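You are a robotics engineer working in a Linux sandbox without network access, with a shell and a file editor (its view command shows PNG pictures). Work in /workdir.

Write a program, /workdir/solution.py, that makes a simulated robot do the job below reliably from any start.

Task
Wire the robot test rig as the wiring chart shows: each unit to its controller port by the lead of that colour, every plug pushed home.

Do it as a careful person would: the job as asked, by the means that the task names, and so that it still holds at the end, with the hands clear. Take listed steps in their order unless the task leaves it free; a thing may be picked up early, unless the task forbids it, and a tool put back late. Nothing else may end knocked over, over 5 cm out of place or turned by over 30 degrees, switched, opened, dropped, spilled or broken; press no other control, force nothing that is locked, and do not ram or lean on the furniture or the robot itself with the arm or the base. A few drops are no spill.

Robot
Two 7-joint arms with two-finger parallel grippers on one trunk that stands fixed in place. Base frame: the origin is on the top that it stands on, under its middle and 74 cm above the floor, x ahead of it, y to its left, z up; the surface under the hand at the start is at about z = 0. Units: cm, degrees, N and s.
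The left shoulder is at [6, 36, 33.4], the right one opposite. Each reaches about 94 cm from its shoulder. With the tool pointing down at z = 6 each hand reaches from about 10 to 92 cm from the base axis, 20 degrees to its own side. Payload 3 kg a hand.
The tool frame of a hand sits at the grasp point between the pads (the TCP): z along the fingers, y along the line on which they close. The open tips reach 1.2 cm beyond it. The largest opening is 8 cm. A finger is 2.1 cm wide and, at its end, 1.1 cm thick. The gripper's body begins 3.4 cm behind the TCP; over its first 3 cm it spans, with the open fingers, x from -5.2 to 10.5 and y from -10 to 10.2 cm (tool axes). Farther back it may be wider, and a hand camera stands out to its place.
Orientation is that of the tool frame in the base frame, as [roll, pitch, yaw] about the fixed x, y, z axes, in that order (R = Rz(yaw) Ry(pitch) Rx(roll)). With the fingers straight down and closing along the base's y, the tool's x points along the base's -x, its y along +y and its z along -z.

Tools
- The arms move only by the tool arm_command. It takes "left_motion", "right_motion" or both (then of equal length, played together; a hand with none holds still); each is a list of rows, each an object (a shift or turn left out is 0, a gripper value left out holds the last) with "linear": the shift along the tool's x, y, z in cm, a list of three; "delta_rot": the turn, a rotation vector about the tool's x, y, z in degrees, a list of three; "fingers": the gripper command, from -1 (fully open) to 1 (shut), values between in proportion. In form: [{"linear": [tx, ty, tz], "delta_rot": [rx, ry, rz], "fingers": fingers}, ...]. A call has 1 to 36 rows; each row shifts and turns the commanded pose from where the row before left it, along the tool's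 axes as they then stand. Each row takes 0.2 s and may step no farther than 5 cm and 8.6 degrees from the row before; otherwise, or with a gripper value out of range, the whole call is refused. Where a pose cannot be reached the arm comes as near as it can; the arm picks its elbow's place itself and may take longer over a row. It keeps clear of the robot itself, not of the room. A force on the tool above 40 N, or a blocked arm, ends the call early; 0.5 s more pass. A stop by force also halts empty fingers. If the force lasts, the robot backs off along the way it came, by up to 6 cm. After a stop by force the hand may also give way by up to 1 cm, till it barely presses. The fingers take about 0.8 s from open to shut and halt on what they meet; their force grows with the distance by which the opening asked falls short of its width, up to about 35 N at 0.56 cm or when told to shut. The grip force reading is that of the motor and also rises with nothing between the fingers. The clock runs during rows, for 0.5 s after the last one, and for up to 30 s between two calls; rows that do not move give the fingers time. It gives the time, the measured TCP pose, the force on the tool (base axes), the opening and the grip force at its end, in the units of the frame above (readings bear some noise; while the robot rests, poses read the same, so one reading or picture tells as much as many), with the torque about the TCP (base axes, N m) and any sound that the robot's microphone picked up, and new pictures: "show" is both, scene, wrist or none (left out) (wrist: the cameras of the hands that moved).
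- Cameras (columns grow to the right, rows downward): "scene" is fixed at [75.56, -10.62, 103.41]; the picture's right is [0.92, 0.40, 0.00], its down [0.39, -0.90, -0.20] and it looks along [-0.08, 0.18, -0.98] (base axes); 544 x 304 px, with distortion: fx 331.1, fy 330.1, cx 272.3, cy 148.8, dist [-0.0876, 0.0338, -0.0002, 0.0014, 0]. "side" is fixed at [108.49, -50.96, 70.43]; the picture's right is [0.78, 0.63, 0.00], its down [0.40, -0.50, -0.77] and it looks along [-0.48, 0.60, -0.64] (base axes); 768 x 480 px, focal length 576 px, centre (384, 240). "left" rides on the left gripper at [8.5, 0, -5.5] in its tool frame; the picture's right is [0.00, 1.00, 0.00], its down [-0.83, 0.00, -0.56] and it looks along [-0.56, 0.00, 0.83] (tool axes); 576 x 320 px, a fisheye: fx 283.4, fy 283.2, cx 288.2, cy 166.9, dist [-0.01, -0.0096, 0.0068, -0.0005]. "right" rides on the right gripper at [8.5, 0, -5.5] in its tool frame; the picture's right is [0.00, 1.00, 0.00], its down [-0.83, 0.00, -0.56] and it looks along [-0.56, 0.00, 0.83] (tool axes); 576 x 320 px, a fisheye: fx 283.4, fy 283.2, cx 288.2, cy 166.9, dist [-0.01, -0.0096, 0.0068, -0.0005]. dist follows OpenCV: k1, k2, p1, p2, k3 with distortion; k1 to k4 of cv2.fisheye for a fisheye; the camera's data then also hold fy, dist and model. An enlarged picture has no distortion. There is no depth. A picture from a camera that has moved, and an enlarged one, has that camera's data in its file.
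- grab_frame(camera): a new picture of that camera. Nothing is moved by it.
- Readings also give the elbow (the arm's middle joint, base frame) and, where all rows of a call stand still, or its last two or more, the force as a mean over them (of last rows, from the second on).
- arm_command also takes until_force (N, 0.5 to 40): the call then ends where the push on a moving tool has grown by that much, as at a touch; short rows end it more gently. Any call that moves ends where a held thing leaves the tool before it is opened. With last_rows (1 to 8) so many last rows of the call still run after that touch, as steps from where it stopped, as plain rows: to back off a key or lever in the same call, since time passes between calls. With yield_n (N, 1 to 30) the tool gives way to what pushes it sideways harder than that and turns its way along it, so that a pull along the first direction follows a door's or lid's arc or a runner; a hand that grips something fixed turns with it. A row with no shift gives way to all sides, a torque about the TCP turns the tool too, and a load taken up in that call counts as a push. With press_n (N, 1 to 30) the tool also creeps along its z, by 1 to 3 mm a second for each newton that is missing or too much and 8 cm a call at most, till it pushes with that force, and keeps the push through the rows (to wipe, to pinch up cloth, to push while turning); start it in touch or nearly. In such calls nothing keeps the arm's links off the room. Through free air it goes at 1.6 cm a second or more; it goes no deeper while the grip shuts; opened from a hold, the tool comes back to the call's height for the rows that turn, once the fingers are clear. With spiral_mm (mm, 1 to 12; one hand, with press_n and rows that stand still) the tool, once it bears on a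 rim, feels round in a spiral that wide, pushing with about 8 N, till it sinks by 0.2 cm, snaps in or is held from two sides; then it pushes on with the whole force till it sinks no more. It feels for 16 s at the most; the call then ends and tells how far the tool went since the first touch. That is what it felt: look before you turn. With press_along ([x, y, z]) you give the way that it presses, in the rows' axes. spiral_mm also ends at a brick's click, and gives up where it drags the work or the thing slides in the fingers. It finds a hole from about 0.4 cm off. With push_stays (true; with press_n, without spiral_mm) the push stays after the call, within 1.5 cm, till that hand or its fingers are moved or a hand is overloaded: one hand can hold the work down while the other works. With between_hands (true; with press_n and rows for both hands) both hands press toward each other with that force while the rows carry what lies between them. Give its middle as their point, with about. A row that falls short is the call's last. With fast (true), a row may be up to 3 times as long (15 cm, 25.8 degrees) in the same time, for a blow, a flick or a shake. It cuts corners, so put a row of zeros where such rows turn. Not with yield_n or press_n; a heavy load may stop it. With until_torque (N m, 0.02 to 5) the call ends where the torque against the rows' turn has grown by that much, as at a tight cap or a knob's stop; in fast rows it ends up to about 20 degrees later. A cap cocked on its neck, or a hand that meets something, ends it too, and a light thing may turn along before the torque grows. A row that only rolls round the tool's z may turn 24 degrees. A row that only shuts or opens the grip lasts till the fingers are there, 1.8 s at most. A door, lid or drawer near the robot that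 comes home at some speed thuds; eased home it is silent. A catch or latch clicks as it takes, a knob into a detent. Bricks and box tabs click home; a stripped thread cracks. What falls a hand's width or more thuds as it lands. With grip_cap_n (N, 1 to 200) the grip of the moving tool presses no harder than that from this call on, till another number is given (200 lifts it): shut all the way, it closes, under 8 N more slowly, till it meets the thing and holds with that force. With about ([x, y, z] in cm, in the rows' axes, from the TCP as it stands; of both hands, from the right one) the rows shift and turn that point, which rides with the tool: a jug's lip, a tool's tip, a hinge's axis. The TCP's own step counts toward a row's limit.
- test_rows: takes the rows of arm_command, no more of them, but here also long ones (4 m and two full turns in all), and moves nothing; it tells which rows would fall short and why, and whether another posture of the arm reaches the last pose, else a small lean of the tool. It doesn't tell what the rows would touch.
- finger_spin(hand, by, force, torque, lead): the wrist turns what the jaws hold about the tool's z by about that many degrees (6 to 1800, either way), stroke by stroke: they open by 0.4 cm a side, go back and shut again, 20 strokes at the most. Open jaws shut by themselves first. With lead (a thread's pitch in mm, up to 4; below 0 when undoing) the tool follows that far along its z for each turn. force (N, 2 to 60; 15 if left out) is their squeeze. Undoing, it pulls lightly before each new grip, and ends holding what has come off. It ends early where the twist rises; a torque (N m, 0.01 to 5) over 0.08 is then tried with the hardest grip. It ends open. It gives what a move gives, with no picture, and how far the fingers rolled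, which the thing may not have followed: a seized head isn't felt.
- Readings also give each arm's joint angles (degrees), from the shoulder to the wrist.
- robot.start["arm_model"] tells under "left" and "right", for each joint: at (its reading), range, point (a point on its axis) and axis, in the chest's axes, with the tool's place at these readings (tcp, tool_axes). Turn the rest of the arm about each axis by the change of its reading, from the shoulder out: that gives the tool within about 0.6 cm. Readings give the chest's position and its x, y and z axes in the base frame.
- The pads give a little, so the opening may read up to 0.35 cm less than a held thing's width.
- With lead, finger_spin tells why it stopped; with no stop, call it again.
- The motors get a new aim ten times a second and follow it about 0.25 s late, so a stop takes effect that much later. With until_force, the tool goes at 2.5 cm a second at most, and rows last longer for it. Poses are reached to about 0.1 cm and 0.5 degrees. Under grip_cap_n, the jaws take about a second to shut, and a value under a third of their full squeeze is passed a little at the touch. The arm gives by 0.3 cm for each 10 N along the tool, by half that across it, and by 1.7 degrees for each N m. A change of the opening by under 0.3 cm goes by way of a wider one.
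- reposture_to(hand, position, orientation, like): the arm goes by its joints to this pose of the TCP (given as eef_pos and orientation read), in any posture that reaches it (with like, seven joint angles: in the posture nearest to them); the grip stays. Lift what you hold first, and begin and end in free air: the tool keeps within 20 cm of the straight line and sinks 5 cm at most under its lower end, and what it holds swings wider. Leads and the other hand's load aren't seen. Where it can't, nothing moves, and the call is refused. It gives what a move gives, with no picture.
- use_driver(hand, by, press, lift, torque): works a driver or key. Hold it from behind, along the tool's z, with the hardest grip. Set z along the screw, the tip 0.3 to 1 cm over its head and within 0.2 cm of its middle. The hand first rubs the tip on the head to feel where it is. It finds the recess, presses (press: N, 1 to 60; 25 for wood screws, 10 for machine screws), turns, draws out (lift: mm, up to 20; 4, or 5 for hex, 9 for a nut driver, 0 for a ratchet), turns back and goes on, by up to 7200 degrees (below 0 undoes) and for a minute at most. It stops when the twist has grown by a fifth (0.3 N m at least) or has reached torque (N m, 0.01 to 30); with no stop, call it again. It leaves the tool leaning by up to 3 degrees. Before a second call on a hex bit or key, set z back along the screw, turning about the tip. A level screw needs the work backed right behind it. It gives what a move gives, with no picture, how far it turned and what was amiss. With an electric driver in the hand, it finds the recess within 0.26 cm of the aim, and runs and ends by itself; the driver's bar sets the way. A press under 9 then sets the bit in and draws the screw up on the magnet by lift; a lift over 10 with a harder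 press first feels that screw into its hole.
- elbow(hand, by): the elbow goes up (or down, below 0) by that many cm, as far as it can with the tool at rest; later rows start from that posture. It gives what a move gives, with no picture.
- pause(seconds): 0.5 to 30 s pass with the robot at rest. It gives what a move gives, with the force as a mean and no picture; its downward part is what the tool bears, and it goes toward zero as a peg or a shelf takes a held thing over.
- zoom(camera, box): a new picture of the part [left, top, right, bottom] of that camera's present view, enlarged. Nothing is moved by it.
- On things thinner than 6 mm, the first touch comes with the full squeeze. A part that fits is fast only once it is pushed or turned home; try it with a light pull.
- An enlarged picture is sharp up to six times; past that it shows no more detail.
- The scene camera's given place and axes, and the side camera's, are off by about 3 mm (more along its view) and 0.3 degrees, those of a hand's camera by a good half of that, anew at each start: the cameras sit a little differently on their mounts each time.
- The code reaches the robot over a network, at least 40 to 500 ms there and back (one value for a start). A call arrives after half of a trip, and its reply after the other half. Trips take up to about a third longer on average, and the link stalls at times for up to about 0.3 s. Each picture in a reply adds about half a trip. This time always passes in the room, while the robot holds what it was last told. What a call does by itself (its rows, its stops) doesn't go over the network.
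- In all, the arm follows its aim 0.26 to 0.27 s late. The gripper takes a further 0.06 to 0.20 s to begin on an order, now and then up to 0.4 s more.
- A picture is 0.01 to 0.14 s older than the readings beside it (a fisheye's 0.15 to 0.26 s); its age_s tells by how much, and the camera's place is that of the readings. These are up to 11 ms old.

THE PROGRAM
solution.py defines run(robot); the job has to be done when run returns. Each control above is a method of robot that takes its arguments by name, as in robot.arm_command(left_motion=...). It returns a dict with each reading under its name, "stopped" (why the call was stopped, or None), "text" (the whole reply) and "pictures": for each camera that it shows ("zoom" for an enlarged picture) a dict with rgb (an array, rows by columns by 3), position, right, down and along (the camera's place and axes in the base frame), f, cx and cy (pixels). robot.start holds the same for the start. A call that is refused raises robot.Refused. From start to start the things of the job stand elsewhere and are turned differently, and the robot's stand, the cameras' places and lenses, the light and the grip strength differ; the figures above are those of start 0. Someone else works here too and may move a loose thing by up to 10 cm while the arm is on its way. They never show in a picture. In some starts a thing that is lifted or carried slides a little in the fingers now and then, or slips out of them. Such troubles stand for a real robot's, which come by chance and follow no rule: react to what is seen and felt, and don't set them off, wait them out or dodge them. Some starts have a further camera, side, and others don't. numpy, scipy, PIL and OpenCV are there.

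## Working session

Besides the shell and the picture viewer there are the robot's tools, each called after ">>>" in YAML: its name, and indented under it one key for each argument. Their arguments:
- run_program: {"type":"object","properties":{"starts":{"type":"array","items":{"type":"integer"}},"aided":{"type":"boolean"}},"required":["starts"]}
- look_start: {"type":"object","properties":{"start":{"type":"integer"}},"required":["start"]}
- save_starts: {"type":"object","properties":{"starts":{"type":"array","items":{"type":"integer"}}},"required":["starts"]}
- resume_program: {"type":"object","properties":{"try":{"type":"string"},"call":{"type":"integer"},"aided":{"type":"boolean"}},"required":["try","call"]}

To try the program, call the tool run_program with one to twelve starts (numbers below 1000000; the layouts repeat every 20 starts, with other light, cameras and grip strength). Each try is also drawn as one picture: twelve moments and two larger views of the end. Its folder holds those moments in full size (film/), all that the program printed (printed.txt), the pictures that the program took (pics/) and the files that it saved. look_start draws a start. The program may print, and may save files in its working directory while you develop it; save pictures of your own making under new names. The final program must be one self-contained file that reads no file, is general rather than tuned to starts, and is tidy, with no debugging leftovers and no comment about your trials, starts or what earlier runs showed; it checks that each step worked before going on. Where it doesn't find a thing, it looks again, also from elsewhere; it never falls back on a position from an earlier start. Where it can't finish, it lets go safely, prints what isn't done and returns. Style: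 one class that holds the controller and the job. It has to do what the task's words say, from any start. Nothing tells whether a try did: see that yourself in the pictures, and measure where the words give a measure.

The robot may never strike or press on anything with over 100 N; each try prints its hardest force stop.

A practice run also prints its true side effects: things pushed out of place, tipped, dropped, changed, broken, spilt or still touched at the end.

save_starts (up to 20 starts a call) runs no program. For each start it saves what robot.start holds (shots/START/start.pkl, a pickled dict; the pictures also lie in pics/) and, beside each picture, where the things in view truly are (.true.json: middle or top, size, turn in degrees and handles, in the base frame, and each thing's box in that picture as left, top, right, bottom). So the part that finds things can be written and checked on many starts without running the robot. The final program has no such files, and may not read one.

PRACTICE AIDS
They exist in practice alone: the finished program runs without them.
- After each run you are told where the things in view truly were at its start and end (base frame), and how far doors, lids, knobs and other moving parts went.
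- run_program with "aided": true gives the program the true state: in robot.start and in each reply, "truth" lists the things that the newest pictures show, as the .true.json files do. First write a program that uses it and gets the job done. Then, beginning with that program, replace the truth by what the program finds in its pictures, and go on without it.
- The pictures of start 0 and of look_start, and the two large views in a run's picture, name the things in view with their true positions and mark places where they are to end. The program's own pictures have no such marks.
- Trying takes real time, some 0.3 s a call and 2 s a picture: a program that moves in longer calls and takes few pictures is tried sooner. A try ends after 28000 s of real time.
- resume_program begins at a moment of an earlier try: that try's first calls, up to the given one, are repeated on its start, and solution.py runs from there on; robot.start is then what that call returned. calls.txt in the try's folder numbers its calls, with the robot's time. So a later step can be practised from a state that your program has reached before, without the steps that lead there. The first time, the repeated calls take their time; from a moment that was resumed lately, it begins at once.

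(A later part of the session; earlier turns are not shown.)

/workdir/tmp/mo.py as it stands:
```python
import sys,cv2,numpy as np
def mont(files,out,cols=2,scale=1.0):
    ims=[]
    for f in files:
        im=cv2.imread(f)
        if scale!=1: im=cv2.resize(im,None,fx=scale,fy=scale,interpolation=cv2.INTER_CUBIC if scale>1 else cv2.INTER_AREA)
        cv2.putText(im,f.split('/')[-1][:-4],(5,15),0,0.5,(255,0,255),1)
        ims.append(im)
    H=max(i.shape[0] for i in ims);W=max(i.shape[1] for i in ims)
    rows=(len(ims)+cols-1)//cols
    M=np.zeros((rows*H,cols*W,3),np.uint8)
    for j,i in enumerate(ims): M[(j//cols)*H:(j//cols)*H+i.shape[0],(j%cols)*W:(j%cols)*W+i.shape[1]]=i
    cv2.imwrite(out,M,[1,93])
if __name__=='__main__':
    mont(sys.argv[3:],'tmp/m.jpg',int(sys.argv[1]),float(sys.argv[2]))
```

>>> run_program:
  starts: [241,242,243,244,246,247,250,251,252,253,255,256]

```text
start 241: the program ran to its end; ended at 1702 s after 536 calls; force stops 0; side effects: none; picture: runs/024_start241/film.png
truly, at the start (base frame, cm): red lead middle [56.0, 4.5, 0.3]; red plug middle [45.1, 1.6, 0.7], turned 90.0 degrees; red plug middle [45.1, 7.4, 0.7], turned 90.0 degrees; yellow lead middle [64.8, -21.8, 0.3]; yellow plug middle [54.2, -25.5, 0.7], turned 94.0 degrees; yellow plug middle [53.7, -19.7, 0.7], turned 94.0 degrees; blue lead middle [56.1, 16.9, 0.3]; blue plug middle [46.2, 11.0, 0.7], turned 106.0 degrees; blue plug middle [44.6, 16.6, 0.7], turned 106.0 degrees; white lead middle [55.5, -17.6, 0.3]; white plug middle [44.0, -20.8, 0.7], turned 67.0 degrees; white plug middle [46.3, -15.5, 0.7], turned 67.0 degrees; green lead middle [62.3, 25.7, 0.3]; green plug middle [51.7, 21.9, 0.7], turned 95.0 degrees; green plug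 middle [51.2, 27.7, 0.7], turned 95.0 degrees; purple lead middle [64.6, -37.4, 0.3]
truly, at the end (base frame, cm): red lead middle [51.8, -22.6, 1.6]; red plug middle [42.3, -33.6, 2.8], turned 90.0 degrees; red plug middle [42.3, -11.5, 2.9], turned 90.0 degrees; yellow lead middle [52.0, -15.3, 1.5]; yellow plug middle [42.4, -25.8, 2.9], turned 90.0 degrees; yellow plug middle [42.3, -4.7, 2.8], turned 89.0 degrees; blue lead middle [52.1, -8.0, 1.3]; blue plug middle [42.1, -18.0, 2.8], turned 90.0 degrees; blue plug middle [42.1, 2.1, 2.8], turned 90.0 degrees; white lead middle [51.5, 3.4, 1.8]; white plug middle [42.1, -8.1, 2.8], turned 90.0 degrees; white plug middle [42.1, 12.0, 2.8], turned 90.0 degrees; green lead middle [52.0, 9.1, 1.5]; green plug middle [42.4, -1.3, 2.9], turned 90.0 degrees; green plug middle [42.3, 19.8, 2.8], turned 89.0 degrees; purple lead middle [51.8, 16.5, 1.5]
All twelve plugs are home.
plugged 12 maps 27

start 242: the program ran to its end; ended at 1207 s after 449 calls; force stops 0; side effects: none; picture: runs/024_start242/film.png
truly, at the start (base frame, cm): red lead middle [67.1, 9.3, 0.4]; red plug middle [57.0, 4.6, 0.6], turned 101.0 degrees; red plug middle [55.7, 10.2, 0.6], turned 98.0 degrees; yellow lead middle [64.2, -21.1, 0.4]; yellow plug middle [53.4, -17.7, 0.7], turned 57.0 degrees; yellow plug middle [56.6, -12.8, 0.6], turned 57.0 degrees; blue lead middle [72.1, 13.5, 0.4]; blue plug middle [60.7, 15.4, 0.7], turned 69.0 degrees; blue plug middle [63.1, 20.7, 0.7], turned 65.0 degrees; white lead middle [67.9, -3.4, 0.3]; white plug middle [56.8, -6.5, 0.7], turned 91.0 degrees; white plug middle [56.7, -0.7, 0.7], turned 91.0 degrees; green lead middle [77.0, 28.5, 0.1]; green plug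 middle [66.0, 26.4, 0.7], turned 86.0 degrees; green plug middle [66.3, 32.1, 0.7], turned 86.0 degrees; purple lead middle [72.7, -25.2, 0.3]
truly, at the end (base frame, cm): red lead middle [56.8, -17.5, 1.9]; red plug middle [47.3, -6.5, 2.8], turned -90.0 degrees; red plug middle [47.3, -28.6, 2.8], turned -90.0 degrees; yellow lead middle [57.0, -10.4, 1.4]; yellow plug middle [47.3, -20.8, 2.8], turned 90.0 degrees; yellow plug middle [47.3, 0.3, 2.8], turned 89.0 degrees; blue lead middle [57.1, -2.8, 1.5]; blue plug middle [47.1, -13.0, 2.8], turned 90.0 degrees; blue plug middle [47.1, 7.1, 2.8], turned 90.0 degrees; white lead middle [57.1, 6.9, 1.2]; white plug middle [47.1, -3.1, 2.8], turned 90.0 degrees; white plug middle [47.1, 17.0, 2.8], turned 90.0 degrees; green lead middle [57.0, 14.2, 1.5]; green plug middle [47.3, 3.7, 2.8], turned 90.0 degrees; green plug middle [47.3, 24.8, 2.8], turned 90.0 degrees; purple lead middle [56.8, 21.5, 1.5]
All twelve plugs are home.
plugged 12 maps 22

start 243: the program ran to its end; ended at 1167 s after 385 calls; force stops 0; side effects: none; picture: runs/024_start243/film.png
truly, at the start (base frame, cm): red lead middle [64.6, 12.2, 0.3]; red plug middle [53.3, 11.0, 0.7], turned 81.0 degrees; red plug middle [54.2, 16.8, 0.7], turned 81.0 degrees; yellow lead middle [71.0, -12.3, 0.3]; yellow plug middle [59.7, -12.4, 0.7], turned 76.0 degrees; yellow plug middle [61.1, -6.8, 0.7], turned 76.0 degrees; blue lead middle [70.5, 28.0, 0.4]; blue plug middle [59.7, 22.4, 0.7], turned 106.0 degrees; blue plug middle [60.1, 27.2, 0.7], turned 117.0 degrees; white lead middle [60.6, 0.3, 0.3]; white plug middle [52.5, -7.9, 0.7], turned 121.0 degrees; white plug middle [49.5, -2.9, 0.7], turned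 121.0 degrees; green lead middle [64.4, 34.6, 0.4]; green plug middle [53.6, 34.0, 0.6], turned 76.0 degrees; green plug middle [54.0, 39.7, 0.7], turned 77.0 degrees; purple lead middle [68.0, -24.9, 0.3]
truly, at the end (base frame, cm): red lead middle [56.8, -12.6, 1.4]; red plug middle [47.3, -23.6, 2.8], turned 90.0 degrees; red plug middle [47.3, -1.5, 2.8], turned 90.0 degrees; yellow lead middle [57.0, -5.3, 1.5]; yellow plug middle [47.3, -15.8, 2.8], turned 90.0 degrees; yellow plug middle [47.3, 5.3, 2.9], turned 89.0 degrees; blue lead middle [57.1, 2.2, 1.5]; blue plug middle [47.1, -8.0, 2.8], turned 90.0 degrees; blue plug middle [47.1, 12.1, 2.8], turned 90.0 degrees; white lead middle [57.1, 11.9, 1.3]; white plug middle [47.1, 1.9, 2.8], turned 90.0 degrees; white plug middle [47.1, 22.0, 2.8], turned 90.0 degrees; green lead middle [57.0, 19.3, 1.9]; green plug middle [47.3, 29.8, 2.8], turned -90.0 degrees; green plug middle [47.3, 8.7, 2.8], turned -90.0 degrees; purple lead middle [56.8, 26.5, 1.5]
All twelve plugs are home.
plugged 12 maps 20

start 244: the program ran to its end; ended at 1242 s after 460 calls; force stops 0; side effects: none; picture: runs/024_start244/film.png
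truly, at the start (base frame, cm): red lead middle [61.2, 11.1, 0.3]; red plug middle [50.4, 7.7, 0.7], turned 93.0 degrees; red plug middle [50.2, 13.5, 0.7], turned 93.0 degrees; yellow lead middle [62.9, -21.5, 0.4]; yellow plug middle [51.9, -19.4, 0.6], turned 64.0 degrees; yellow plug middle [54.2, -14.1, 0.7], turned 65.0 degrees; blue lead middle [61.3, 22.8, 0.4]; blue plug middle [50.0, 18.9, 0.6], turned 99.0 degrees; blue plug middle [50.5, 24.9, 0.7], turned 97.0 degrees; white lead middle [67.3, -3.3, 0.3]; white plug middle [55.8, -4.2, 0.7], turned 80.0 degrees; white plug middle [56.8, 1.5, 0.7], turned 80.0 degrees; green lead middle [70.2, 27.4, 0.3]; green plug middle [58.9, 26.8, 0.7], turned 76.0 degrees; green plug middle [60.5, 33.6, 0.7], turned 73.0 degrees; purple lead middle [64.5, -24.0, 0.5]
truly, at the end (base frame, cm): red lead middle [56.8, -17.5, 1.3]; red plug middle [47.3, -28.6, 2.8], turned 91.0 degrees; red plug middle [47.3, -6.5, 2.8], turned 90.0 degrees; yellow lead middle [57.0, -10.2, 1.6]; yellow plug middle [47.3, -20.8, 2.8], turned 90.0 degrees; yellow plug middle [47.3, 0.3, 2.8], turned 90.0 degrees; blue lead middle [57.1, -2.9, 1.4]; blue plug middle [47.1, -13.0, 2.8], turned 90.0 degrees; blue plug middle [47.1, 7.1, 2.8], turned 90.0 degrees; white lead middle [57.1, 6.9, 1.3]; white plug middle [47.1, -3.1, 2.8], turned 90.0 degrees; white plug middle [47.1, 17.0, 2.8], turned 90.0 degrees; green lead middle [57.0, 14.3, 1.5]; green plug middle [47.3, 3.7, 2.8], turned 91.0 degrees; green plug middle [47.3, 24.8, 2.8], turned 90.0 degrees; purple lead middle [56.8, 21.5, 1.5]
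All twelve plugs are home.
plugged 12 maps 22

start 246: the program ran to its end; ended at 4251 s after 1159 calls; force stops 0; side effects: none; picture: runs/024_start246/film.png
truly, at the start (base frame, cm): red lead middle [71.1, -0.1, 0.4]; red plug middle [60.8, -3.7, 0.7], turned 93.0 degrees; red plug middle [59.8, 1.8, 0.7], turned 95.0 degrees; yellow lead middle [65.5, -22.1, 0.4]; yellow plug middle [54.4, -24.8, 0.7], turned 88.0 degrees; yellow plug middle [54.8, -19.1, 0.7], turned 89.0 degrees; blue lead middle [61.5, 6.2, 0.3]; blue plug middle [51.3, 0.3, 0.7], turned 100.0 degrees; blue plug middle [50.4, 6.0, 0.7], turned 100.0 degrees; white lead middle [60.4, -4.0, 0.3]; white plug middle [50.6, -10.2, 0.7], turned 108.0 degrees; white plug middle [48.9, -4.6, 0.7], turned 107.0 degrees; green lead middle [65.4, 26.9, 0.3]; green plug middle [54.2, 25.9, 0.7], turned 80.0 degrees; green plug middle [55.2, 31.6, 0.7], turned 80.0 degrees; purple lead middle [67.2, -25.5, 0.4]
truly, at the end (base frame, cm): red lead middle [67.0, -32.8, 0.3]; red plug middle [66.3, -26.7, 0.7], turned -70.0 degrees; red plug middle [73.6, -21.0, 0.7], turned -11.0 degrees; yellow lead middle [57.0, -15.4, 1.4]; yellow plug middle [47.3, -25.8, 2.8], turned 91.0 degrees; yellow plug middle [47.3, -4.7, 2.8], turned 89.0 degrees; blue lead middle [57.0, -7.2, 1.4]; blue plug middle [47.1, -18.0, 2.8], turned 90.0 degrees; blue plug middle [47.1, 2.1, 2.8], turned 90.0 degrees; white lead middle [57.2, 1.8, 1.6]; white plug middle [47.1, -8.1, 2.8], turned 90.0 degrees; white plug middle [47.1, 12.0, 2.8], turned 90.0 degrees; green lead middle [57.0, 9.2, 1.2]; green plug middle [47.3, -1.3, 2.8], turned 91.0 degrees; green plug middle [47.3, 19.8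, 2.8], turned 90.0 degrees; purple lead middle [56.8, 16.4, 1.4]
Not done: the red lead's plug in battery, the red lead's plug in port 1
plugged 10 maps 70

start 247: the program ran to its end; ended at 1175 s after 446 calls; force stops 0; side effects: none; picture: runs/024_start247/film.png
truly, at the start (base frame, cm): red lead middle [51.3, 5.8, 0.3]; red plug middle [40.0, 6.2, 0.7], turned 73.0 degrees; red plug middle [41.7, 11.8, 0.7], turned 73.0 degrees; yellow lead middle [53.0, -13.0, 0.3]; yellow plug middle [43.5, -18.6, 0.7], turned 101.0 degrees; yellow plug middle [41.5, -13.0, 0.7], turned 106.0 degrees; blue lead middle [58.1, 15.8, 0.3]; blue plug middle [46.9, 18.0, 0.7], turned 64.0 degrees; blue plug middle [49.4, 23.2, 0.7], turned 64.0 degrees; white lead middle [56.9, -10.5, 0.4]; white plug middle [45.7, -7.3, 0.7], turned 63.0 degrees; white plug middle [49.0, -2.4, 0.7], turned 61.0 degrees; green lead middle [50.4, 30.6, 0.3]; green plug middle [40.2, 25.7, 0.7], turned 100.0 degrees; green plug middle [39.2, 31.4, 0.7], turned 100.0 degrees; purple lead middle [61.5, -27.1, 0.3]
truly, at the end (base frame, cm): red lead middle [46.8, -17.7, 1.7]; red plug middle [37.3, -28.6, 2.8], turned 90.0 degrees; red plug middle [37.3, -6.5, 2.8], turned 89.0 degrees; yellow lead middle [47.0, -10.4, 1.4]; yellow plug middle [37.3, -20.8, 2.8], turned 90.0 degrees; yellow plug middle [37.3, 0.3, 2.8], turned 90.0 degrees; blue lead middle [47.1, -3.0, 1.4]; blue plug middle [37.1, -13.0, 2.8], turned 90.0 degrees; blue plug middle [37.1, 7.1, 2.8], turned 90.0 degrees; white lead middle [47.1, 7.0, 1.2]; white plug middle [37.1, -3.1, 2.8], turned 90.0 degrees; white plug middle [37.1, 17.0, 2.8], turned 90.0 degrees; green lead middle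 [47.0, 14.2, 1.5]; green plug middle [37.4, 3.7, 2.9], turned 90.0 degrees; green plug middle [37.3, 24.8, 2.8], turned 89.0 degrees; purple lead middle [46.8, 21.6, 1.5]
All twelve plugs are home.
plugged 12 maps 21

start 250: the program ran to its end; ended at 1120 s after 414 calls; force stops 0; side effects: none; picture: runs/024_start250/film.png
truly, at the start (base frame, cm): red lead middle [64.0, 24.8, 0.3]; red plug middle [53.0, 22.1, 0.7], turned 89.0 degrees; red plug middle [53.1, 27.9, 0.7], turned 89.0 degrees; yellow lead middle [62.3, 4.1, 0.3]; yellow plug middle [52.0, -0.6, 0.7], turned 100.0 degrees; yellow plug middle [51.0, 5.1, 0.7], turned 100.0 degrees; blue lead middle [63.3, 33.3, 0.3]; blue plug middle [51.8, 33.4, 0.7], turned 75.0 degrees; blue plug middle [53.3, 39.0, 0.7], turned 75.0 degrees; white lead middle [56.9, 15.9, 0.3]; white plug middle [46.8, 10.4, 0.7], turned 103.0 degrees; white plug middle [45.4, 16.1, 0.7], turned 103.0 degrees; green lead middle [56.2, 39.2, 0.4]; green plug middle [45.0, 40.4, 0.7], turned 69.0 degrees; green plug middle [47.0, 45.9, 0.7], turned 69.0 degrees; purple lead middle [65.0, -7.8, 0.3]
truly, at the end (base frame, cm): red lead middle [51.9, -2.6, 1.7]; red plug middle [42.4, -13.6, 2.9], turned 90.0 degrees; red plug middle [42.4, 8.5, 2.9], turned 89.0 degrees; yellow lead middle [52.0, 4.6, 1.3]; yellow plug middle [42.3, -5.8, 2.8], turned 90.0 degrees; yellow plug middle [42.3, 15.3, 2.8], turned 89.0 degrees; blue lead middle [52.2, 11.9, 1.7]; blue plug middle [42.1, 2.0, 2.8], turned 90.0 degrees; blue plug middle [42.1, 22.1, 2.8], turned 89.0 degrees; white lead middle [52.1, 21.9, 1.4]; white plug middle [42.1, 11.9, 2.8], turned 90.0 degrees; white plug middle [42.1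, 32.0, 2.8], turned 90.0 degrees; green lead middle [52.0, 29.2, 1.6]; green plug middle [42.3, 18.7, 2.8], turned 91.0 degrees; green plug middle [42.3, 39.8, 2.8], turned 90.0 degrees; purple lead middle [51.8, 36.6, 1.5]
All twelve plugs are home.
plugged 12 maps 20

start 251: the program ran to its end; ended at 1930 s after 680 calls; force stops 0; side effects: none; picture: runs/024_start251/film.png
truly, at the start (base frame, cm): red lead middle [59.0, -2.5, 0.3]; red plug middle [47.7, -2.2, 0.7], turned 74.0 degrees; red plug middle [49.1, 2.3, 0.7], turned 81.0 degrees; yellow lead middle [65.5, -12.5, 0.2]; yellow plug middle [54.7, -15.9, 0.7], turned 93.0 degrees; yellow plug middle [54.5, -10.1, 0.7], turned 93.0 degrees; blue lead middle [53.7, 6.0, 0.3]; blue plug middle [42.2, 5.8, 0.7], turned 78.0 degrees; blue plug middle [43.6, 11.4, 0.7], turned 76.0 degrees; white lead middle [55.4, -13.2, 0.5]; white plug middle [44.1, -11.9, 0.7], turned 68.0 degrees; white plug middle [46.2, -6.5, 0.7], turned 68.0 degrees; green lead middle [56.6, 30.0, 0.3]; green plug middle [47.9, 22.8, 0.7], turned 115.0 degrees; green plug middle [45.4, 28.1, 0.7], turned 115.0 degrees; purple lead middle [64.4, -23.8, 0.3]
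truly, at the end (base frame, cm): red lead middle [46.8, -22.7, 1.4]; red plug middle [37.3, -33.6, 2.8], turned 90.0 degrees; red plug middle [37.3, -11.5, 2.8], turned 89.0 degrees; yellow lead middle [53.9, -7.4, 1.0]; yellow plug middle [62.7, -22.0, 0.7], turned -162.0 degrees; yellow plug middle [37.3, -4.7, 2.8], turned 90.0 degrees; blue lead middle [47.1, -7.9, 1.5]; blue plug middle [37.1, -18.0, 2.8], turned 90.0 degrees; blue plug middle [37.1, 2.1, 2.8], turned 90.0 degrees; white lead middle [47.1, 1.9, 1.4]; white plug middle [37.1, -8.1, 2.8], turned 90.0 degrees; white plug middle [37.1, 12.0, 2.8], turned 89.0 degrees; green lead middle [46.9, 9.2, 1.3]; green plug middle [37.3, -1.3, 2.8], turned 90.0 degrees; green plug middle [37.3, 19.8, 2.8], turned 89.0 degrees; purple lead middle [46.7, 16.6, 1.8]
Not done: the yellow lead's plug in left drive
plugged 11 maps 70

start 252: the program ran to its end; ended at 1155 s after 429 calls; force stops 0; side effects: none; picture: runs/024_start252/film.png
truly, at the start (base frame, cm): red lead middle [50.0, -4.4, 0.4]; red plug middle [39.3, -1.6, 0.7], turned 62.0 degrees; red plug middle [41.8, 3.5, 0.7], turned 60.0 degrees; yellow lead middle [52.0, -21.4, 0.3]; yellow plug middle [41.1, -24.4, 0.7], turned 91.0 degrees; yellow plug middle [41.1, -18.6, 0.7], turned 91.0 degrees; blue lead middle [52.1, 9.2, 0.3]; blue plug middle [41.0, 12.2, 0.7], turned 60.0 degrees; blue plug middle [43.9, 17.2, 0.7], turned 60.0 degrees; white lead middle [57.7, -5.4, 0.4]; white plug middle [47.4, -9.4, 0.7], turned 95.0 degrees; white plug middle [46.0, -4.5, 1.1], turned 99.0 degrees; green lead middle [58.5, 29.0, 0.3]; green plug middle [48.0, 24.9, 0.7], turned 96.0 degrees; green plug middle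 [47.3, 30.7, 0.7], turned 96.0 degrees; purple lead middle [54.2, -37.8, 0.3]
truly, at the end (base frame, cm): red lead middle [46.8, -22.6, 1.5]; red plug middle [37.3, -33.6, 2.8], turned 90.0 degrees; red plug middle [37.3, -11.5, 2.8], turned 90.0 degrees; yellow lead middle [47.0, -15.2, 1.3]; yellow plug middle [37.3, -25.8, 2.8], turned 91.0 degrees; yellow plug middle [37.3, -4.7, 2.8], turned 90.0 degrees; blue lead middle [47.1, -7.9, 1.5]; blue plug middle [37.1, -18.0, 2.8], turned 91.0 degrees; blue plug middle [37.1, 2.1, 2.8], turned 90.0 degrees; white lead middle [47.2, 1.9, 1.7]; white plug middle [37.1, -8.1, 2.8], turned 90.0 degrees; white plug middle [37.1, 12.0, 2.8], turned 90.0 degrees; green lead middle [46.9, 9.1, 1.3]; green plug middle [37.3, -1.3, 2.8], turned 90.0 degrees; green plug middle [37.3, 19.8, 2.8], turned 89.0 degrees; purple lead middle [46.8, 16.6, 1.5]
All twelve plugs are home.
plugged 12 maps 20

start 253: the program ran to its end; ended at 1337 s after 475 calls; force stops 0; side effects: none; picture: runs/024_start253/film.png
truly, at the start (base frame, cm): red lead middle [68.6, 7.7, 0.3]; red plug middle [57.5, 5.5, 0.7], turned 87.0 degrees; red plug middle [57.8, 11.3, 0.7], turned 86.0 degrees; yellow lead middle [63.9, -19.0, 0.3]; yellow plug middle [52.7, -20.6, 0.7], turned 83.0 degrees; yellow plug middle [53.4, -14.9, 0.7], turned 83.0 degrees; blue lead middle [58.9, 3.7, 0.3]; blue plug middle [48.2, 7.9, 0.7], turned 54.0 degrees; blue plug middle [51.6, 12.6, 0.7], turned 54.0 degrees; white lead middle [60.7, -5.6, 0.3]; white plug middle [49.2, -5.5, 0.7], turned 75.0 degrees; white plug middle [50.7, 0.1, 0.7], turned 75.0 degrees; green lead middle [64.6, 26.6, 0.3]; green plug middle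 [53.4, 25.2, 0.7], turned 82.0 degrees; green plug middle [54.2, 30.9, 0.7], turned 82.0 degrees; purple lead middle [63.3, -32.5, 0.3]
truly, at the end (base frame, cm): red lead middle [56.8, -17.6, 1.6]; red plug middle [47.3, -28.6, 2.8], turned 90.0 degrees; red plug middle [47.3, -6.5, 2.9], turned 90.0 degrees; yellow lead middle [57.0, -10.4, 1.4]; yellow plug middle [47.4, -20.8, 2.8], turned 90.0 degrees; yellow plug middle [47.3, 0.3, 2.8], turned 89.0 degrees; blue lead middle [57.1, -3.1, 1.6]; blue plug middle [47.1, -13.0, 2.8], turned 90.0 degrees; blue plug middle [47.1, 7.1, 2.8], turned 90.0 degrees; white lead middle [57.1, 6.9, 1.4]; white plug middle [47.1, -3.1, 2.8], turned 90.0 degrees; white plug middle [47.1, 17.0, 2.8], turned 90.0 degrees; green lead middle [56.9, 14.3, 1.3]; green plug middle [47.3, 3.7, 2.8], turned 91.0 degrees; green plug middle [47.3, 24.8, 2.8], turned 90.0 degrees; purple lead middle [56.8, 21.6, 1.6]
All twelve plugs are home.
plugged 12 maps 24

start 255: the program ran to its end; ended at 1269 s after 454 calls; force stops 0; side effects: none; picture: runs/024_start255/film.png
truly, at the start (base frame, cm): red lead middle [58.8, 9.7, 0.3]; red plug middle [49.4, 3.5, 0.7], turned 109.0 degrees; red plug middle [47.5, 9.0, 0.7], turned 109.0 degrees; yellow lead middle [53.8, -20.6, 0.4]; yellow plug middle [43.8, -16.8, 0.6], turned 54.0 degrees; yellow plug middle [46.2, -11.6, 0.7], turned 53.0 degrees; blue lead middle [61.1, 23.2, 0.3]; blue plug middle [51.1, 17.4, 0.7], turned 105.0 degrees; blue plug middle [49.6, 23.0, 0.7], turned 105.0 degrees; white lead middle [51.3, 1.7, 0.3]; white plug middle [42.8, -1.3, 0.7], turned 123.0 degrees; white plug middle [39.7, 3.6, 0.7], turned 122.0 degrees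; green lead middle [59.3, 31.9, 0.3]; green plug middle [48.1, 30.3, 0.7], turned 83.0 degrees; green plug middle [48.8, 36.1, 0.7], turned 83.0 degrees; purple lead middle [55.7, -29.4, 0.5]
truly, at the end (base frame, cm): red lead middle [46.8, -17.7, 1.5]; red plug middle [37.3, -28.6, 2.8], turned 90.0 degrees; red plug middle [37.3, -6.5, 2.8], turned 89.0 degrees; yellow lead middle [47.0, -10.2, 1.6]; yellow plug middle [37.3, -20.8, 2.8], turned 91.0 degrees; yellow plug middle [37.3, 0.3, 2.8], turned 90.0 degrees; blue lead middle [47.1, -3.0, 1.2]; blue plug middle [37.1, -13.0, 2.8], turned 91.0 degrees; blue plug middle [37.1, 7.1, 2.8], turned 90.0 degrees; white lead middle [46.3, 5.1, 1.7]; white plug middle [37.1, -3.1, 2.8], turned 90.0 degrees; white plug middle [37.1, 17.0, 2.8], turned 90.0 degrees; green lead middle [47.0, 14.3, 1.4]; green plug middle [37.3, 3.7, 2.8], turned 91.0 degrees; green plug middle [37.3, 24.8, 2.8], turned 90.0 degrees; purple lead middle [46.8, 21.6, 1.9]
All twelve plugs are home.
plugged 12 maps 22

start 256: the program ran to its end; ended at 1355 s after 465 calls; force stops 0; side effects: none; picture: runs/024_start256/film.png
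truly, at the start (base frame, cm): red lead middle [65.2, 15.2, 0.6]; red plug middle [56.9, 21.4, 0.8], turned -117.0 degrees; red plug middle [57.5, 23.1, 0.6], turned -144.0 degrees; yellow lead middle [61.2, -1.1, 0.3]; yellow plug middle [51.8, -7.4, 0.7], turned 109.0 degrees; yellow plug middle [49.9, -2.0, 0.7], turned 109.0 degrees; blue lead middle [63.6, 31.9, 0.3]; blue plug middle [53.4, 27.8, 0.7], turned 105.0 degrees; blue plug middle [51.9, 33.4, 0.7], turned 105.0 degrees; white lead middle [63.9, 9.2, 0.3]; white plug middle [54.1, 3.1, 0.7], turned 109.0 degrees; white plug middle [52.9, 7.5, 0.7], turned 115.0 degrees; green lead middle [75.3, 35.6, 0.2]; green plug middle [64.1, 37.5, 0.7], turned 66.0 degrees; green plug middle [66.5, 42.8, 0.7], turned 66.0 degrees; purple lead middle [70.9, -18.3, 0.3]
truly, at the end (base frame, cm): red lead middle [56.8, -7.4, 1.8]; red plug middle [47.3, 3.5, 2.8], turned -91.0 degrees; red plug middle [47.3, -18.6, 2.8], turned -90.0 degrees; yellow lead middle [57.0, -0.4, 1.3]; yellow plug middle [47.3, -10.8, 2.8], turned 90.0 degrees; yellow plug middle [47.3, 10.3, 2.8], turned 90.0 degrees; blue lead middle [57.1, 6.6, 1.4]; blue plug middle [47.1, -3.0, 2.8], turned 90.0 degrees; blue plug middle [47.1, 17.1, 2.8], turned 90.0 degrees; white lead middle [57.1, 17.0, 1.4]; white plug middle [47.1, 6.9, 2.8], turned 91.0 degrees; white plug middle [47.1, 27.0, 2.8], turned 90.0 degrees; green lead middle [57.0, 24.3, 1.6]; green plug middle [47.3, 13.7, 2.8], turned 90.0 degrees; green plug middle [47.3, 34.8, 2.8], turned 90.0 degrees; purple lead middle [56.8, 31.5, 1.4]
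All twelve plugs are home.
plugged 12 maps 23
```

```bash
cd /workdir; cat > tmp/rd.py <<'E'
import sys,re
L=open(sys.argv[1]+'/log.txt').read().split('\n'); a,b=int(sys.argv[2]),int(sys.argv[3])
eq=[i for i,l in enumerate(L) if l.startswith('==')]
for n,(p,q) in enumerate(zip(eq,eq[1:]+[len(L)]),1):
    if a<=n<=b:
        ev=[re.sub(r'\s+',' ',l.replace('note SHIFT','').replace('TROUBLE','T:'))[:48] for l in L[p:q] if l.startswith(('note SHIFT','TROUBLE'))]
        print(n,re.sub(r'\s+',' ',re.sub(r'(\.\d)\d','\\1',L[p][3:])),'|',';'.join(re.sub(r'(\.\d)\d','\\1',e) for e in ev))
E
python3 tmp/rd.py runs/024_start251 14 30; echo; python3 tmp/rd.py runs/024_start246 17 42; cat tmp/mm.sh
```

```text
14 yellow [16.4 -6.6 8.3] [ 4.0 -12.9 -7.6] |  layout 17.4; right 22.5 [ 21.4 5.1 -216.5]
15 yellow [ 26.8 -14.8 104.5] [ 20.2 -12.2 111.9] |  swing 67.2; layout 999; pull -5.1; pull 36.5; left 14.0 [ 23.8 -7.1 -71.9]
16 yellow [ 27.1 -20.5 102.9] [ 19.1 -17.3 104.6] | 
17 yellow second 1 [ 27.0 -20.2 103.6] | T: the arm fell short
18 yellow second 1 [ 27.0 -20.2 103.7] | T: the arm fell short
19 yellow second 1 [ 27.0 -20.3 103.9] | T: the arm fell short
20 yellow second 1 [ 27.0 -20.2 103.7] | T: the arm fell short
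21 yellow second 1 [ 27.0 -20.2 104.1] | T: the arm fell short
22 yellow second 1 [ 27.0 -20.2 103.6] | T: the arm fell short
23 yellow second 1 [ 27.0 -20.3 103.6] | T: the arm fell short
24 yellow second 1 [ 27.0 -20.2 103.5] | T: the arm fell short
25 yellow second 1 [ 27.0 -20.2 103.7] | T: the arm fell short
26 yellow second 1 [ 27.0 -20.2 103.4] | T: the arm fell short
27 purple [ 23.4 -9.1 132.5] [ 28.8 -1.5 134.5] |  layout 999; pull 4.0; pull 5.4; right 5.5 [ 22.7 -17.0 -47.4]
28 purple [ 26.3 -21.1 132.5 ] [ 30.2 -0.3 -175.9] |  layout 7.5; left 23.5 [21.4 36.4 -1.6]
29 purple [27.3 18.7 87.1] [19.8 15.9 95.8] | 
30 purple second 8 [27.6 18.6 99.1] | 

17 purple [16.9 17.1 87.7] [25.8 17.5 88.0] | 
18 purple second 8 [25.9 17.5 95.0] | 
19 white [ 3.1 -7.5 17.1] [ 1.4 -1.9 17.8 ] |  layout 15.8; left 22.0 [ 16.5 29.9 171.3];T: stopped in row 1 (left hand): the force on th
20 white [ 3.5 -7.3 14.8] [ 2.8 -1.5 24.0] |  layout 12.8; left 22.0 [20.2 -6.2 -7.7]
21 white [ 12.9 12.6 -77.8] [ 22.0 12.2 -77.5 ] |  swing 20.6; layout 4.9; left 22.0 [ 21.3 22.8 168.1 ]
22 white [27.1 2.0 96.1] [17.2 5.1 93.7] |  swing 15.0; layout 15.6; left 20.0 [ 20.2 13.4 133.6]
23 white [21.6 -5.4 90.0] [14.3 -2.5 97.4] |  swing 27.0; layout 3.9; right 22.0 [ 21.2 -13.4 -199.9]
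24 white [ 28.4 3.5 -94.5 ] [ 18.4 6.4 -92.4] | 
25 white second 9 [ 28.7 3.6 -109.4 ] | 
26 red [ 27.3 23.4 -39.5] |  layout 999; pull 9.7; left 5.0 [ 15.1 20.2 -43.0]
27 red [ 12.9 23.6 -46.7] |  layout 25.4; left 20.0 [ 18.3 11.1 130. ]
28 red [ 19.4 29.9 -76.5] [ 18.3 28.4 -130.4] |  layout 8.9; right 22.5 [ 20.8 -35.7 -27.2]
29 red [ 25.2 -17.1 -86.9] [ 23.4 -19.5 -147.9 ] |  layout 9.5; right 22.0 [ 20.6 -29.3 -2.3 ]
30 red [ 21.1 -9.7 -75.6] [ 15.7 -12.4 -120.5] |  swing 27.4; layout 7.0; right 21.5 [ 20.8 -36.6 -7.8]
31 red [ 28.0 -18.4 -97.7] [ 24.2 -23.4 -174.2] |  layout 11.0; right 21.5 [ 19.6 -29.1 18.4]
32 red [ 15.7 -13.6 -134.7] [ 21.5 -9.0 -82.8] |  swing 26.7; layout 6.8; right 21.5 [ 21.2 -36.5 7.1]
33 red [ 26.9 -16.8 -96.3] [ 21.4 -23.6 -161.2] |  layout 9.8; right 22.0 [ 20.1 -29.9 24.0]
34 red [ 21.3 -9.1 -83.8] [ 13.9 -15.3 -124.1] |  swing 33.4; layout 7.4; right 22.0 [ 21.6 -36.7 3.4]
35 red [ 28.5 -17.5 -98.5 ] [ 23.1 -23.3 -165.6] |  layout 9.3; right 21.5 [ 20.3 -29.0 25.1]
36 red [ 22.0 -8.6 -85.9] [ 14.3 -14.1 -120.0] |  swing 30.2; layout 6.7; right 21.5 [ 20.3 -36.4 5.7]
37 red [ 27.6 -17.8 -100.8] [ 19.4 -21.7 -152.1] |  layout 9.0; right 21.5 [ 19.9 -29.6 26.2]
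38 red [ 21.7 -9.2 -86.1] [ 16.1 -16.3 -142.9] |  layout 10.2; right 22.0 [ 20.9 -35.7 9.7]
39 red [ 27.6 -16.3 -99.4] [ 22.6 -21.7 -160.5] |  layout 9.9; right 22.0 [ 19.9 -29.8 22.8]
40 red [ 21.8 -9.1 -85.7] [ 15.2 -14.1 -124.2 ] |  swing 26.6; layout 6.7; right 21.5 [ 21.3 -36.5 7.5]
41 red [ 28.6 -17.6 -101.5] [ 20.9 -21.9 -153.6] |  layout 10.6; right 21.5 [ 20.0 -29.0 21.6]
42 red [ 15.8 -13.2 -129.0] [ 22.0 -8.9 -85.0] |  swing 25.9; layout 6.6; right 21.0 [ 21.2 -36.5 -0.4]
#!/bin/bash
# mm.sh run cols scale n n n...
r=$1; c=$2; s=$3; shift 3
python3 tmp/mo.py $c $s $(for n in "$@"; do printf "runs/$r/map%02d.png " $n; done)
```

```bash
cd /workdir && ls && wc -l src/*.py
```

```text
__pycache__
build.sh
pics
runs
shots
solution.py
src
src_v1
src_v3
src_v5
src_v6
src_v6a
src_v7
start0
tmp
   70 src/00_head.py
  164 src/10_motion.py
   53 src/20_camera.py
  150 src/30_rig.py
  185 src/40_leads.py
  252 src/50_handle.py
  197 src/55_lay.py
  151 src/60_job.py
    4 src/70_run.py
   87 src/dev.py
   24 src/x1.py
    8 src/x2.py
   29 src/x3.py
   25 src/x4.py
   24 src/x5.py
   13 src/x6.py
    8 src/x7.py
   37 src/x8.py
 1481 total
```

```bash
cd /workdir && cat src/00_head.py src/10_motion.py
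```

```text
"""Wires the robot test rig: reads the chart, then plugs each lead into its unit and its port.

Places are in the rig's frame, in cm: the origin lies on the table under the middle of the
controller's front, x points out of the sockets, y along the row and z up. A hand's pose is
[x, y, z, heading, tilt]. The heading is the bearing of the camera's side of the hand, and a
positive tilt leans the hand toward that side. A plug is held with its cable under the camera,
so its heading is the bearing of its cable, and its place is the front of its body.
"""
from contextlib import suppress
from operator import itemgetter

import cv2
import numpy as np
from scipy.ndimage import distance_transform_edt, map_coordinates, maximum_filter
from scipy.optimize import least_squares, minimize
from scipy.spatial.transform import Rotation

HANDS = ("left", "right")
SIDE = {"left": 1, "right": -1}
UP = np.array([0.0, 0.0, 1.0])
OUT = np.array([1.0, 0.0, 0.0, 0.0, 0.0])
RISE = np.array([0.0, 0.0, 1.0, 0.0, 0.0])

# The arms. HULL holds points on the underside of the gripper's body and camera, in tool axes;
# UPRIGHT holds the joint angles of a posture with the elbow high.
SHOULDER = {"left": np.array([6.0, 36.0, 33.4]), "right": np.array([6.0, -36.0, 33.4])}
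HULL = np.array([(x, y, -3.4) for x in (-3.2, 0, 3.2) for y in np.linspace(-10.2, 10.2, 15)]
                + [(x, y, z) for x, z in ((-5.2, -3.4), (7.0, -4.8), (9.6, -4.8), (10.5, -6.0))
                   for y in np.linspace(-3, 3, 5)])
UPRIGHT = [10, 5, 5, 120, -5, 45, -160]
FINGER_CORNER = np.array([-1.05, 0.0, 1.2])
GRIP_Z = 1.29
GRIP_ALONG = 1.75
CARRY_Z = 7.0
PLUG_OPENING = 2.3
PLUG_WIDTHS = (0.9, 1.4)
CABLE_OPENING = 1.6
CABLE_WIDTHS = (0.1, 0.5)
PRESS_FORCES = (23, 27, 30)

# The rig and its chart.
SOCKET_NAMES = ("battery", "left drive", "sonar", "port 1", "port 2", "port 3", "port 4",
                "port 5", "port 6", "line sensor", "right drive", "servo")
SOCKET_Y = np.array([-30.6, -22.8, -15.0, -8.5, -5.1, -1.7, 1.7, 5.1, 8.5, 15.0, 22.8, 30.6])
PORTS = range(3, 9)
SOCKET_Z = 2.8
WHEEL = np.array([-2.9, 22.8, 7.05])
CHART_DOTS = np.array([-18.3, -13.7, -9.1, -5.27, -3.16, -1.05, 1.05, 3.16, 5.27, 9.1, 13.7, 18.3])
CHART_DOT_Z = 17.8
CHART_SLOPE = np.array([-0.5, 0.0, 0.866])

# The leads. HUES gives each colour as (log blue/red, log green/red), relative to the table's.
# A loose lead lies as a U; BEND counts the half centimetres from a plug's front to its apex.
HUES = {"red": (-0.8, -0.92), "yellow": (-0.8, 0.03), "green": (0.53, 0.92),
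        "blue": (1.3, 0.5), "purple": (0.7, -0.3), "white": (0.35, 0.13)}
COLOURS = tuple(HUES)
PIN = {"red": 1.0, "yellow": 1.0, "green": 1.0, "blue": 1.4, "purple": 1.4, "white": 1.4}
PLUG_LENGTH = 3.6
CABLE_LENGTH = 34.0
LEG = 19.3
HALF_SPREAD = 3.9
BEND = 43
MOST_ROUNDS = 70

# The map of the table in front of the rig.
TABLE_EDGE = 31.7
CELL = 0.1
MAP_CORNER = np.array([0.0, -52.0])
MAP_SHAPE = (400, 1040)


class Trouble(Exception):
    """A step did not go as planned; the job looks again and goes on."""


class RigWiring:
    """The controller of both arms and the wiring job."""

    def __init__(self, robot):
        self.robot = robot
        self.reading = robot.start
        self.origin = np.zeros(3)
        self.axes = np.eye(3)
        self.mount = {hand: np.zeros(6) for hand in HANDS}
        self.aim = {hand: self.measured_frame(hand) for hand in HANDS}
        self.wiring = {}
        self.plugged = set()
        self.rounds = dict.fromkeys(COLOURS, 0)
        self.lead = None
        self.chance = np.random.default_rng(0)

    # ------------------------------------------------------------------ poses and motion

    @staticmethod
    def bearing(degrees):
        return np.array([np.cos(np.radians(degrees)), np.sin(np.radians(degrees)), 0.0])

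    @staticmethod
    def tool_axes(pose):
        return Rotation.from_euler("ZYX", [pose[3], pose[4], 180], degrees=True).as_matrix()

    @staticmethod
    def wrap(degrees):
        return (degrees + 180) % 360 - 180

    def unwrap(self, hand, heading):
        """The heading on the turn that this hand's wrist can make."""
        middle = 70 * SIDE[hand]
        return self.wrap(heading - middle) + middle

    def measured_frame(self, hand):
        turn = Rotation.from_euler("xyz", self.reading[hand + "_orientation"], degrees=True)
        return np.array(self.reading[hand + "_eef_pos"], float), turn.as_matrix()

    def to_rig(self, frame):
        return self.axes.T @ (frame[0] - self.origin), self.axes.T @ frame[1]

    def to_base(self, pose):
        return self.origin + self.axes @ pose[:3], self.axes @ self.tool_axes(pose)

    def pose(self, hand):
        """The pose that the hand is commanded to hold."""
        position, axes = self.to_rig(self.aim[hand])
        heading, tilt, _ = Rotation.from_matrix(axes).as_euler("ZYX", degrees=True)
        return np.array([*position, self.unwrap(hand, heading), tilt])

    def rows(self, hand, poses):
        position, axes = self.aim[hand]
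        rows = []
        for pose in poses:
            there, turned = self.to_base(pose)
            turn = Rotation.from_matrix(axes.T @ turned).as_rotvec(degrees=True)
            rows.append({"linear": (axes.T @ (there - position)).tolist(), "delta_rot": turn.tolist()})
            position, axes = there, turned
        return rows

    def path(self, hand, way, step):
        """Poses through the waypoints of way, each no farther than a row may go."""
        here, poses = self.pose(hand), []
        for there in np.atleast_2d(np.array(way, float)):
            shift = there - here
            count = int(np.ceil(max(np.linalg.norm(shift[:3]) / step, np.linalg.norm(shift[3:]) / 7.5, 0.1)))
            poses += [here + shift * (i + 1) / count for i in range(count)]
            here = there
        return poses

    def move(self, ways, step=4.0, opening=None, settle=1, touch=False, **options):
        """Leads each hand of ways through its waypoints; opening (cm) is set at the outset.

        With touch, the move may end early by force, and tells whether it did.
        """
        paths = {hand: self.path(hand, way, step) for hand, way in ways.items()}
        count = max(map(len, paths.values())) + settle
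        for first in range(0, count, 36):
            motion, aims = {}, {}
            for hand, poses in paths.items():
                part = [poses[min(i, len(poses) - 1)] for i in range(first, min(first + 36, count))]
                motion[hand + "_motion"], aims[hand] = self.rows(hand, part), self.to_base(part[-1])
                if opening is not None:
                    motion[hand + "_motion"][0]["fingers"] = 1 - opening / 4
            try:
                self.reading = self.robot.arm_command(**motion, **options)
            except self.robot.Refused as refusal:
                raise Trouble(f"a move was refused: {refusal}") from refusal
            self.aim.update(aims)
            miss = max(np.linalg.norm(self.measured_frame(hand)[0] - self.aim[hand][0]) for hand in ways)
            for hand in ways:
                self.follow(hand, bool(self.reading["stopped"]) or "press_n" in options)
            if self.reading["stopped"]:
                if touch:
                    return True
                raise Trouble(self.reading["stopped"])
            if miss > 2 and "press_n" not in options:
                raise Trouble("the arm fell short")
        return False

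    def follow(self, hand, fully):
        """Keeps the record of the commanded pose in step with the readings."""
        (position, axes), (there, turned) = self.aim[hand], self.measured_frame(hand)
        turn = Rotation.from_matrix(turned @ axes.T).as_rotvec()
        if self.force(hand) > 4 and not fully:
            return
        if fully or np.linalg.norm(there - position) > 0.35 or np.linalg.norm(turn) > 0.015:
            self.aim[hand] = (there, turned)
        else:
            self.aim[hand] = (position + (there - position) / 4, Rotation.from_rotvec(turn / 4).as_matrix() @ axes)

    def force(self, hand):
        return np.linalg.norm(self.reading[hand + "_force"])

    def here(self, hand):
        """The measured place and axes of the hand."""
        return self.to_rig(self.measured_frame(hand))

    def settle_at(self, hand, pose, **options):
        """Goes to a pose and takes out most of the error with which the arm arrives."""
        self.move({hand: pose}, settle=2, **options)
        for _ in range(2):
            miss = pose[:3] - self.here(hand)[0]
            if np.linalg.norm(miss) < 0.12:
                return
            self.move({hand: self.pose(hand) + [*miss, 0, 0]}, settle=2)

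    def raise_elbow(self, hand):
        """Brings an arm whose elbow has drifted outward and down back to its upright posture."""
        if abs(self.reading[hand + "_joint angles"][1]) > 30:
            with suppress(self.robot.Refused):
                self.reading = self.robot.reposture_to(hand=hand, position=self.reading[hand + "_eef_pos"],
                                                       orientation=self.reading[hand + "_orientation"], like=UPRIGHT)
                self.follow(hand, True)

    def heights(self, points):
        """How high the rig, its plugs and the chart may stand at these points."""
        x, y = points[..., 0], points[..., 1]
        height = np.where((x < 0.5) & (abs(y) < 35.5), 5.9, 0.0)
        height = np.where((x < -0.8) & (abs(y) > 10.5) & (abs(y) < 35.5), 8.0, height)
        for socket in self.plugged:
            height = np.maximum(height, 3.5 * ((x < 4.5) & (abs(y - SOCKET_Y[socket]) < 1.2)))
        return np.maximum(height, np.minimum(1.73 * (-6 - x), 28) * (abs(y) < 30))

    def fits(self, hand, poses):
        """Whether the arm reaches each pose with room to spare, and the hand stays off the rig."""
        poses = np.atleast_2d(poses)
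        axes = Rotation.from_euler("ZYX", np.column_stack([poses[:, 3:], np.full(len(poses), 180)]),
                                   degrees=True).as_matrix()
        hull = poses[:, None, :3] + HULL @ axes.transpose(0, 2, 1)
        clear = (hull[..., 2] > self.heights(hull) + 0.3).all(1)
        fingers = axes[:, :, 2] @ self.axes.T
        arm = self.origin + poses[:, :3] @ self.axes.T - 20.7 * fingers - SHOULDER[hand]
        along = (arm * fingers).sum(1)
        stretch = np.hypot(np.sqrt((arm ** 2).sum(1) - along ** 2) - 8.8, along)
        twist = SIDE[hand] * (poses[:, 3] - 1.3 * np.degrees(np.arctan2(arm[:, 1], arm[:, 0])))
        return clear & (stretch < 69) & (twist > -27) & (twist < 280)
```

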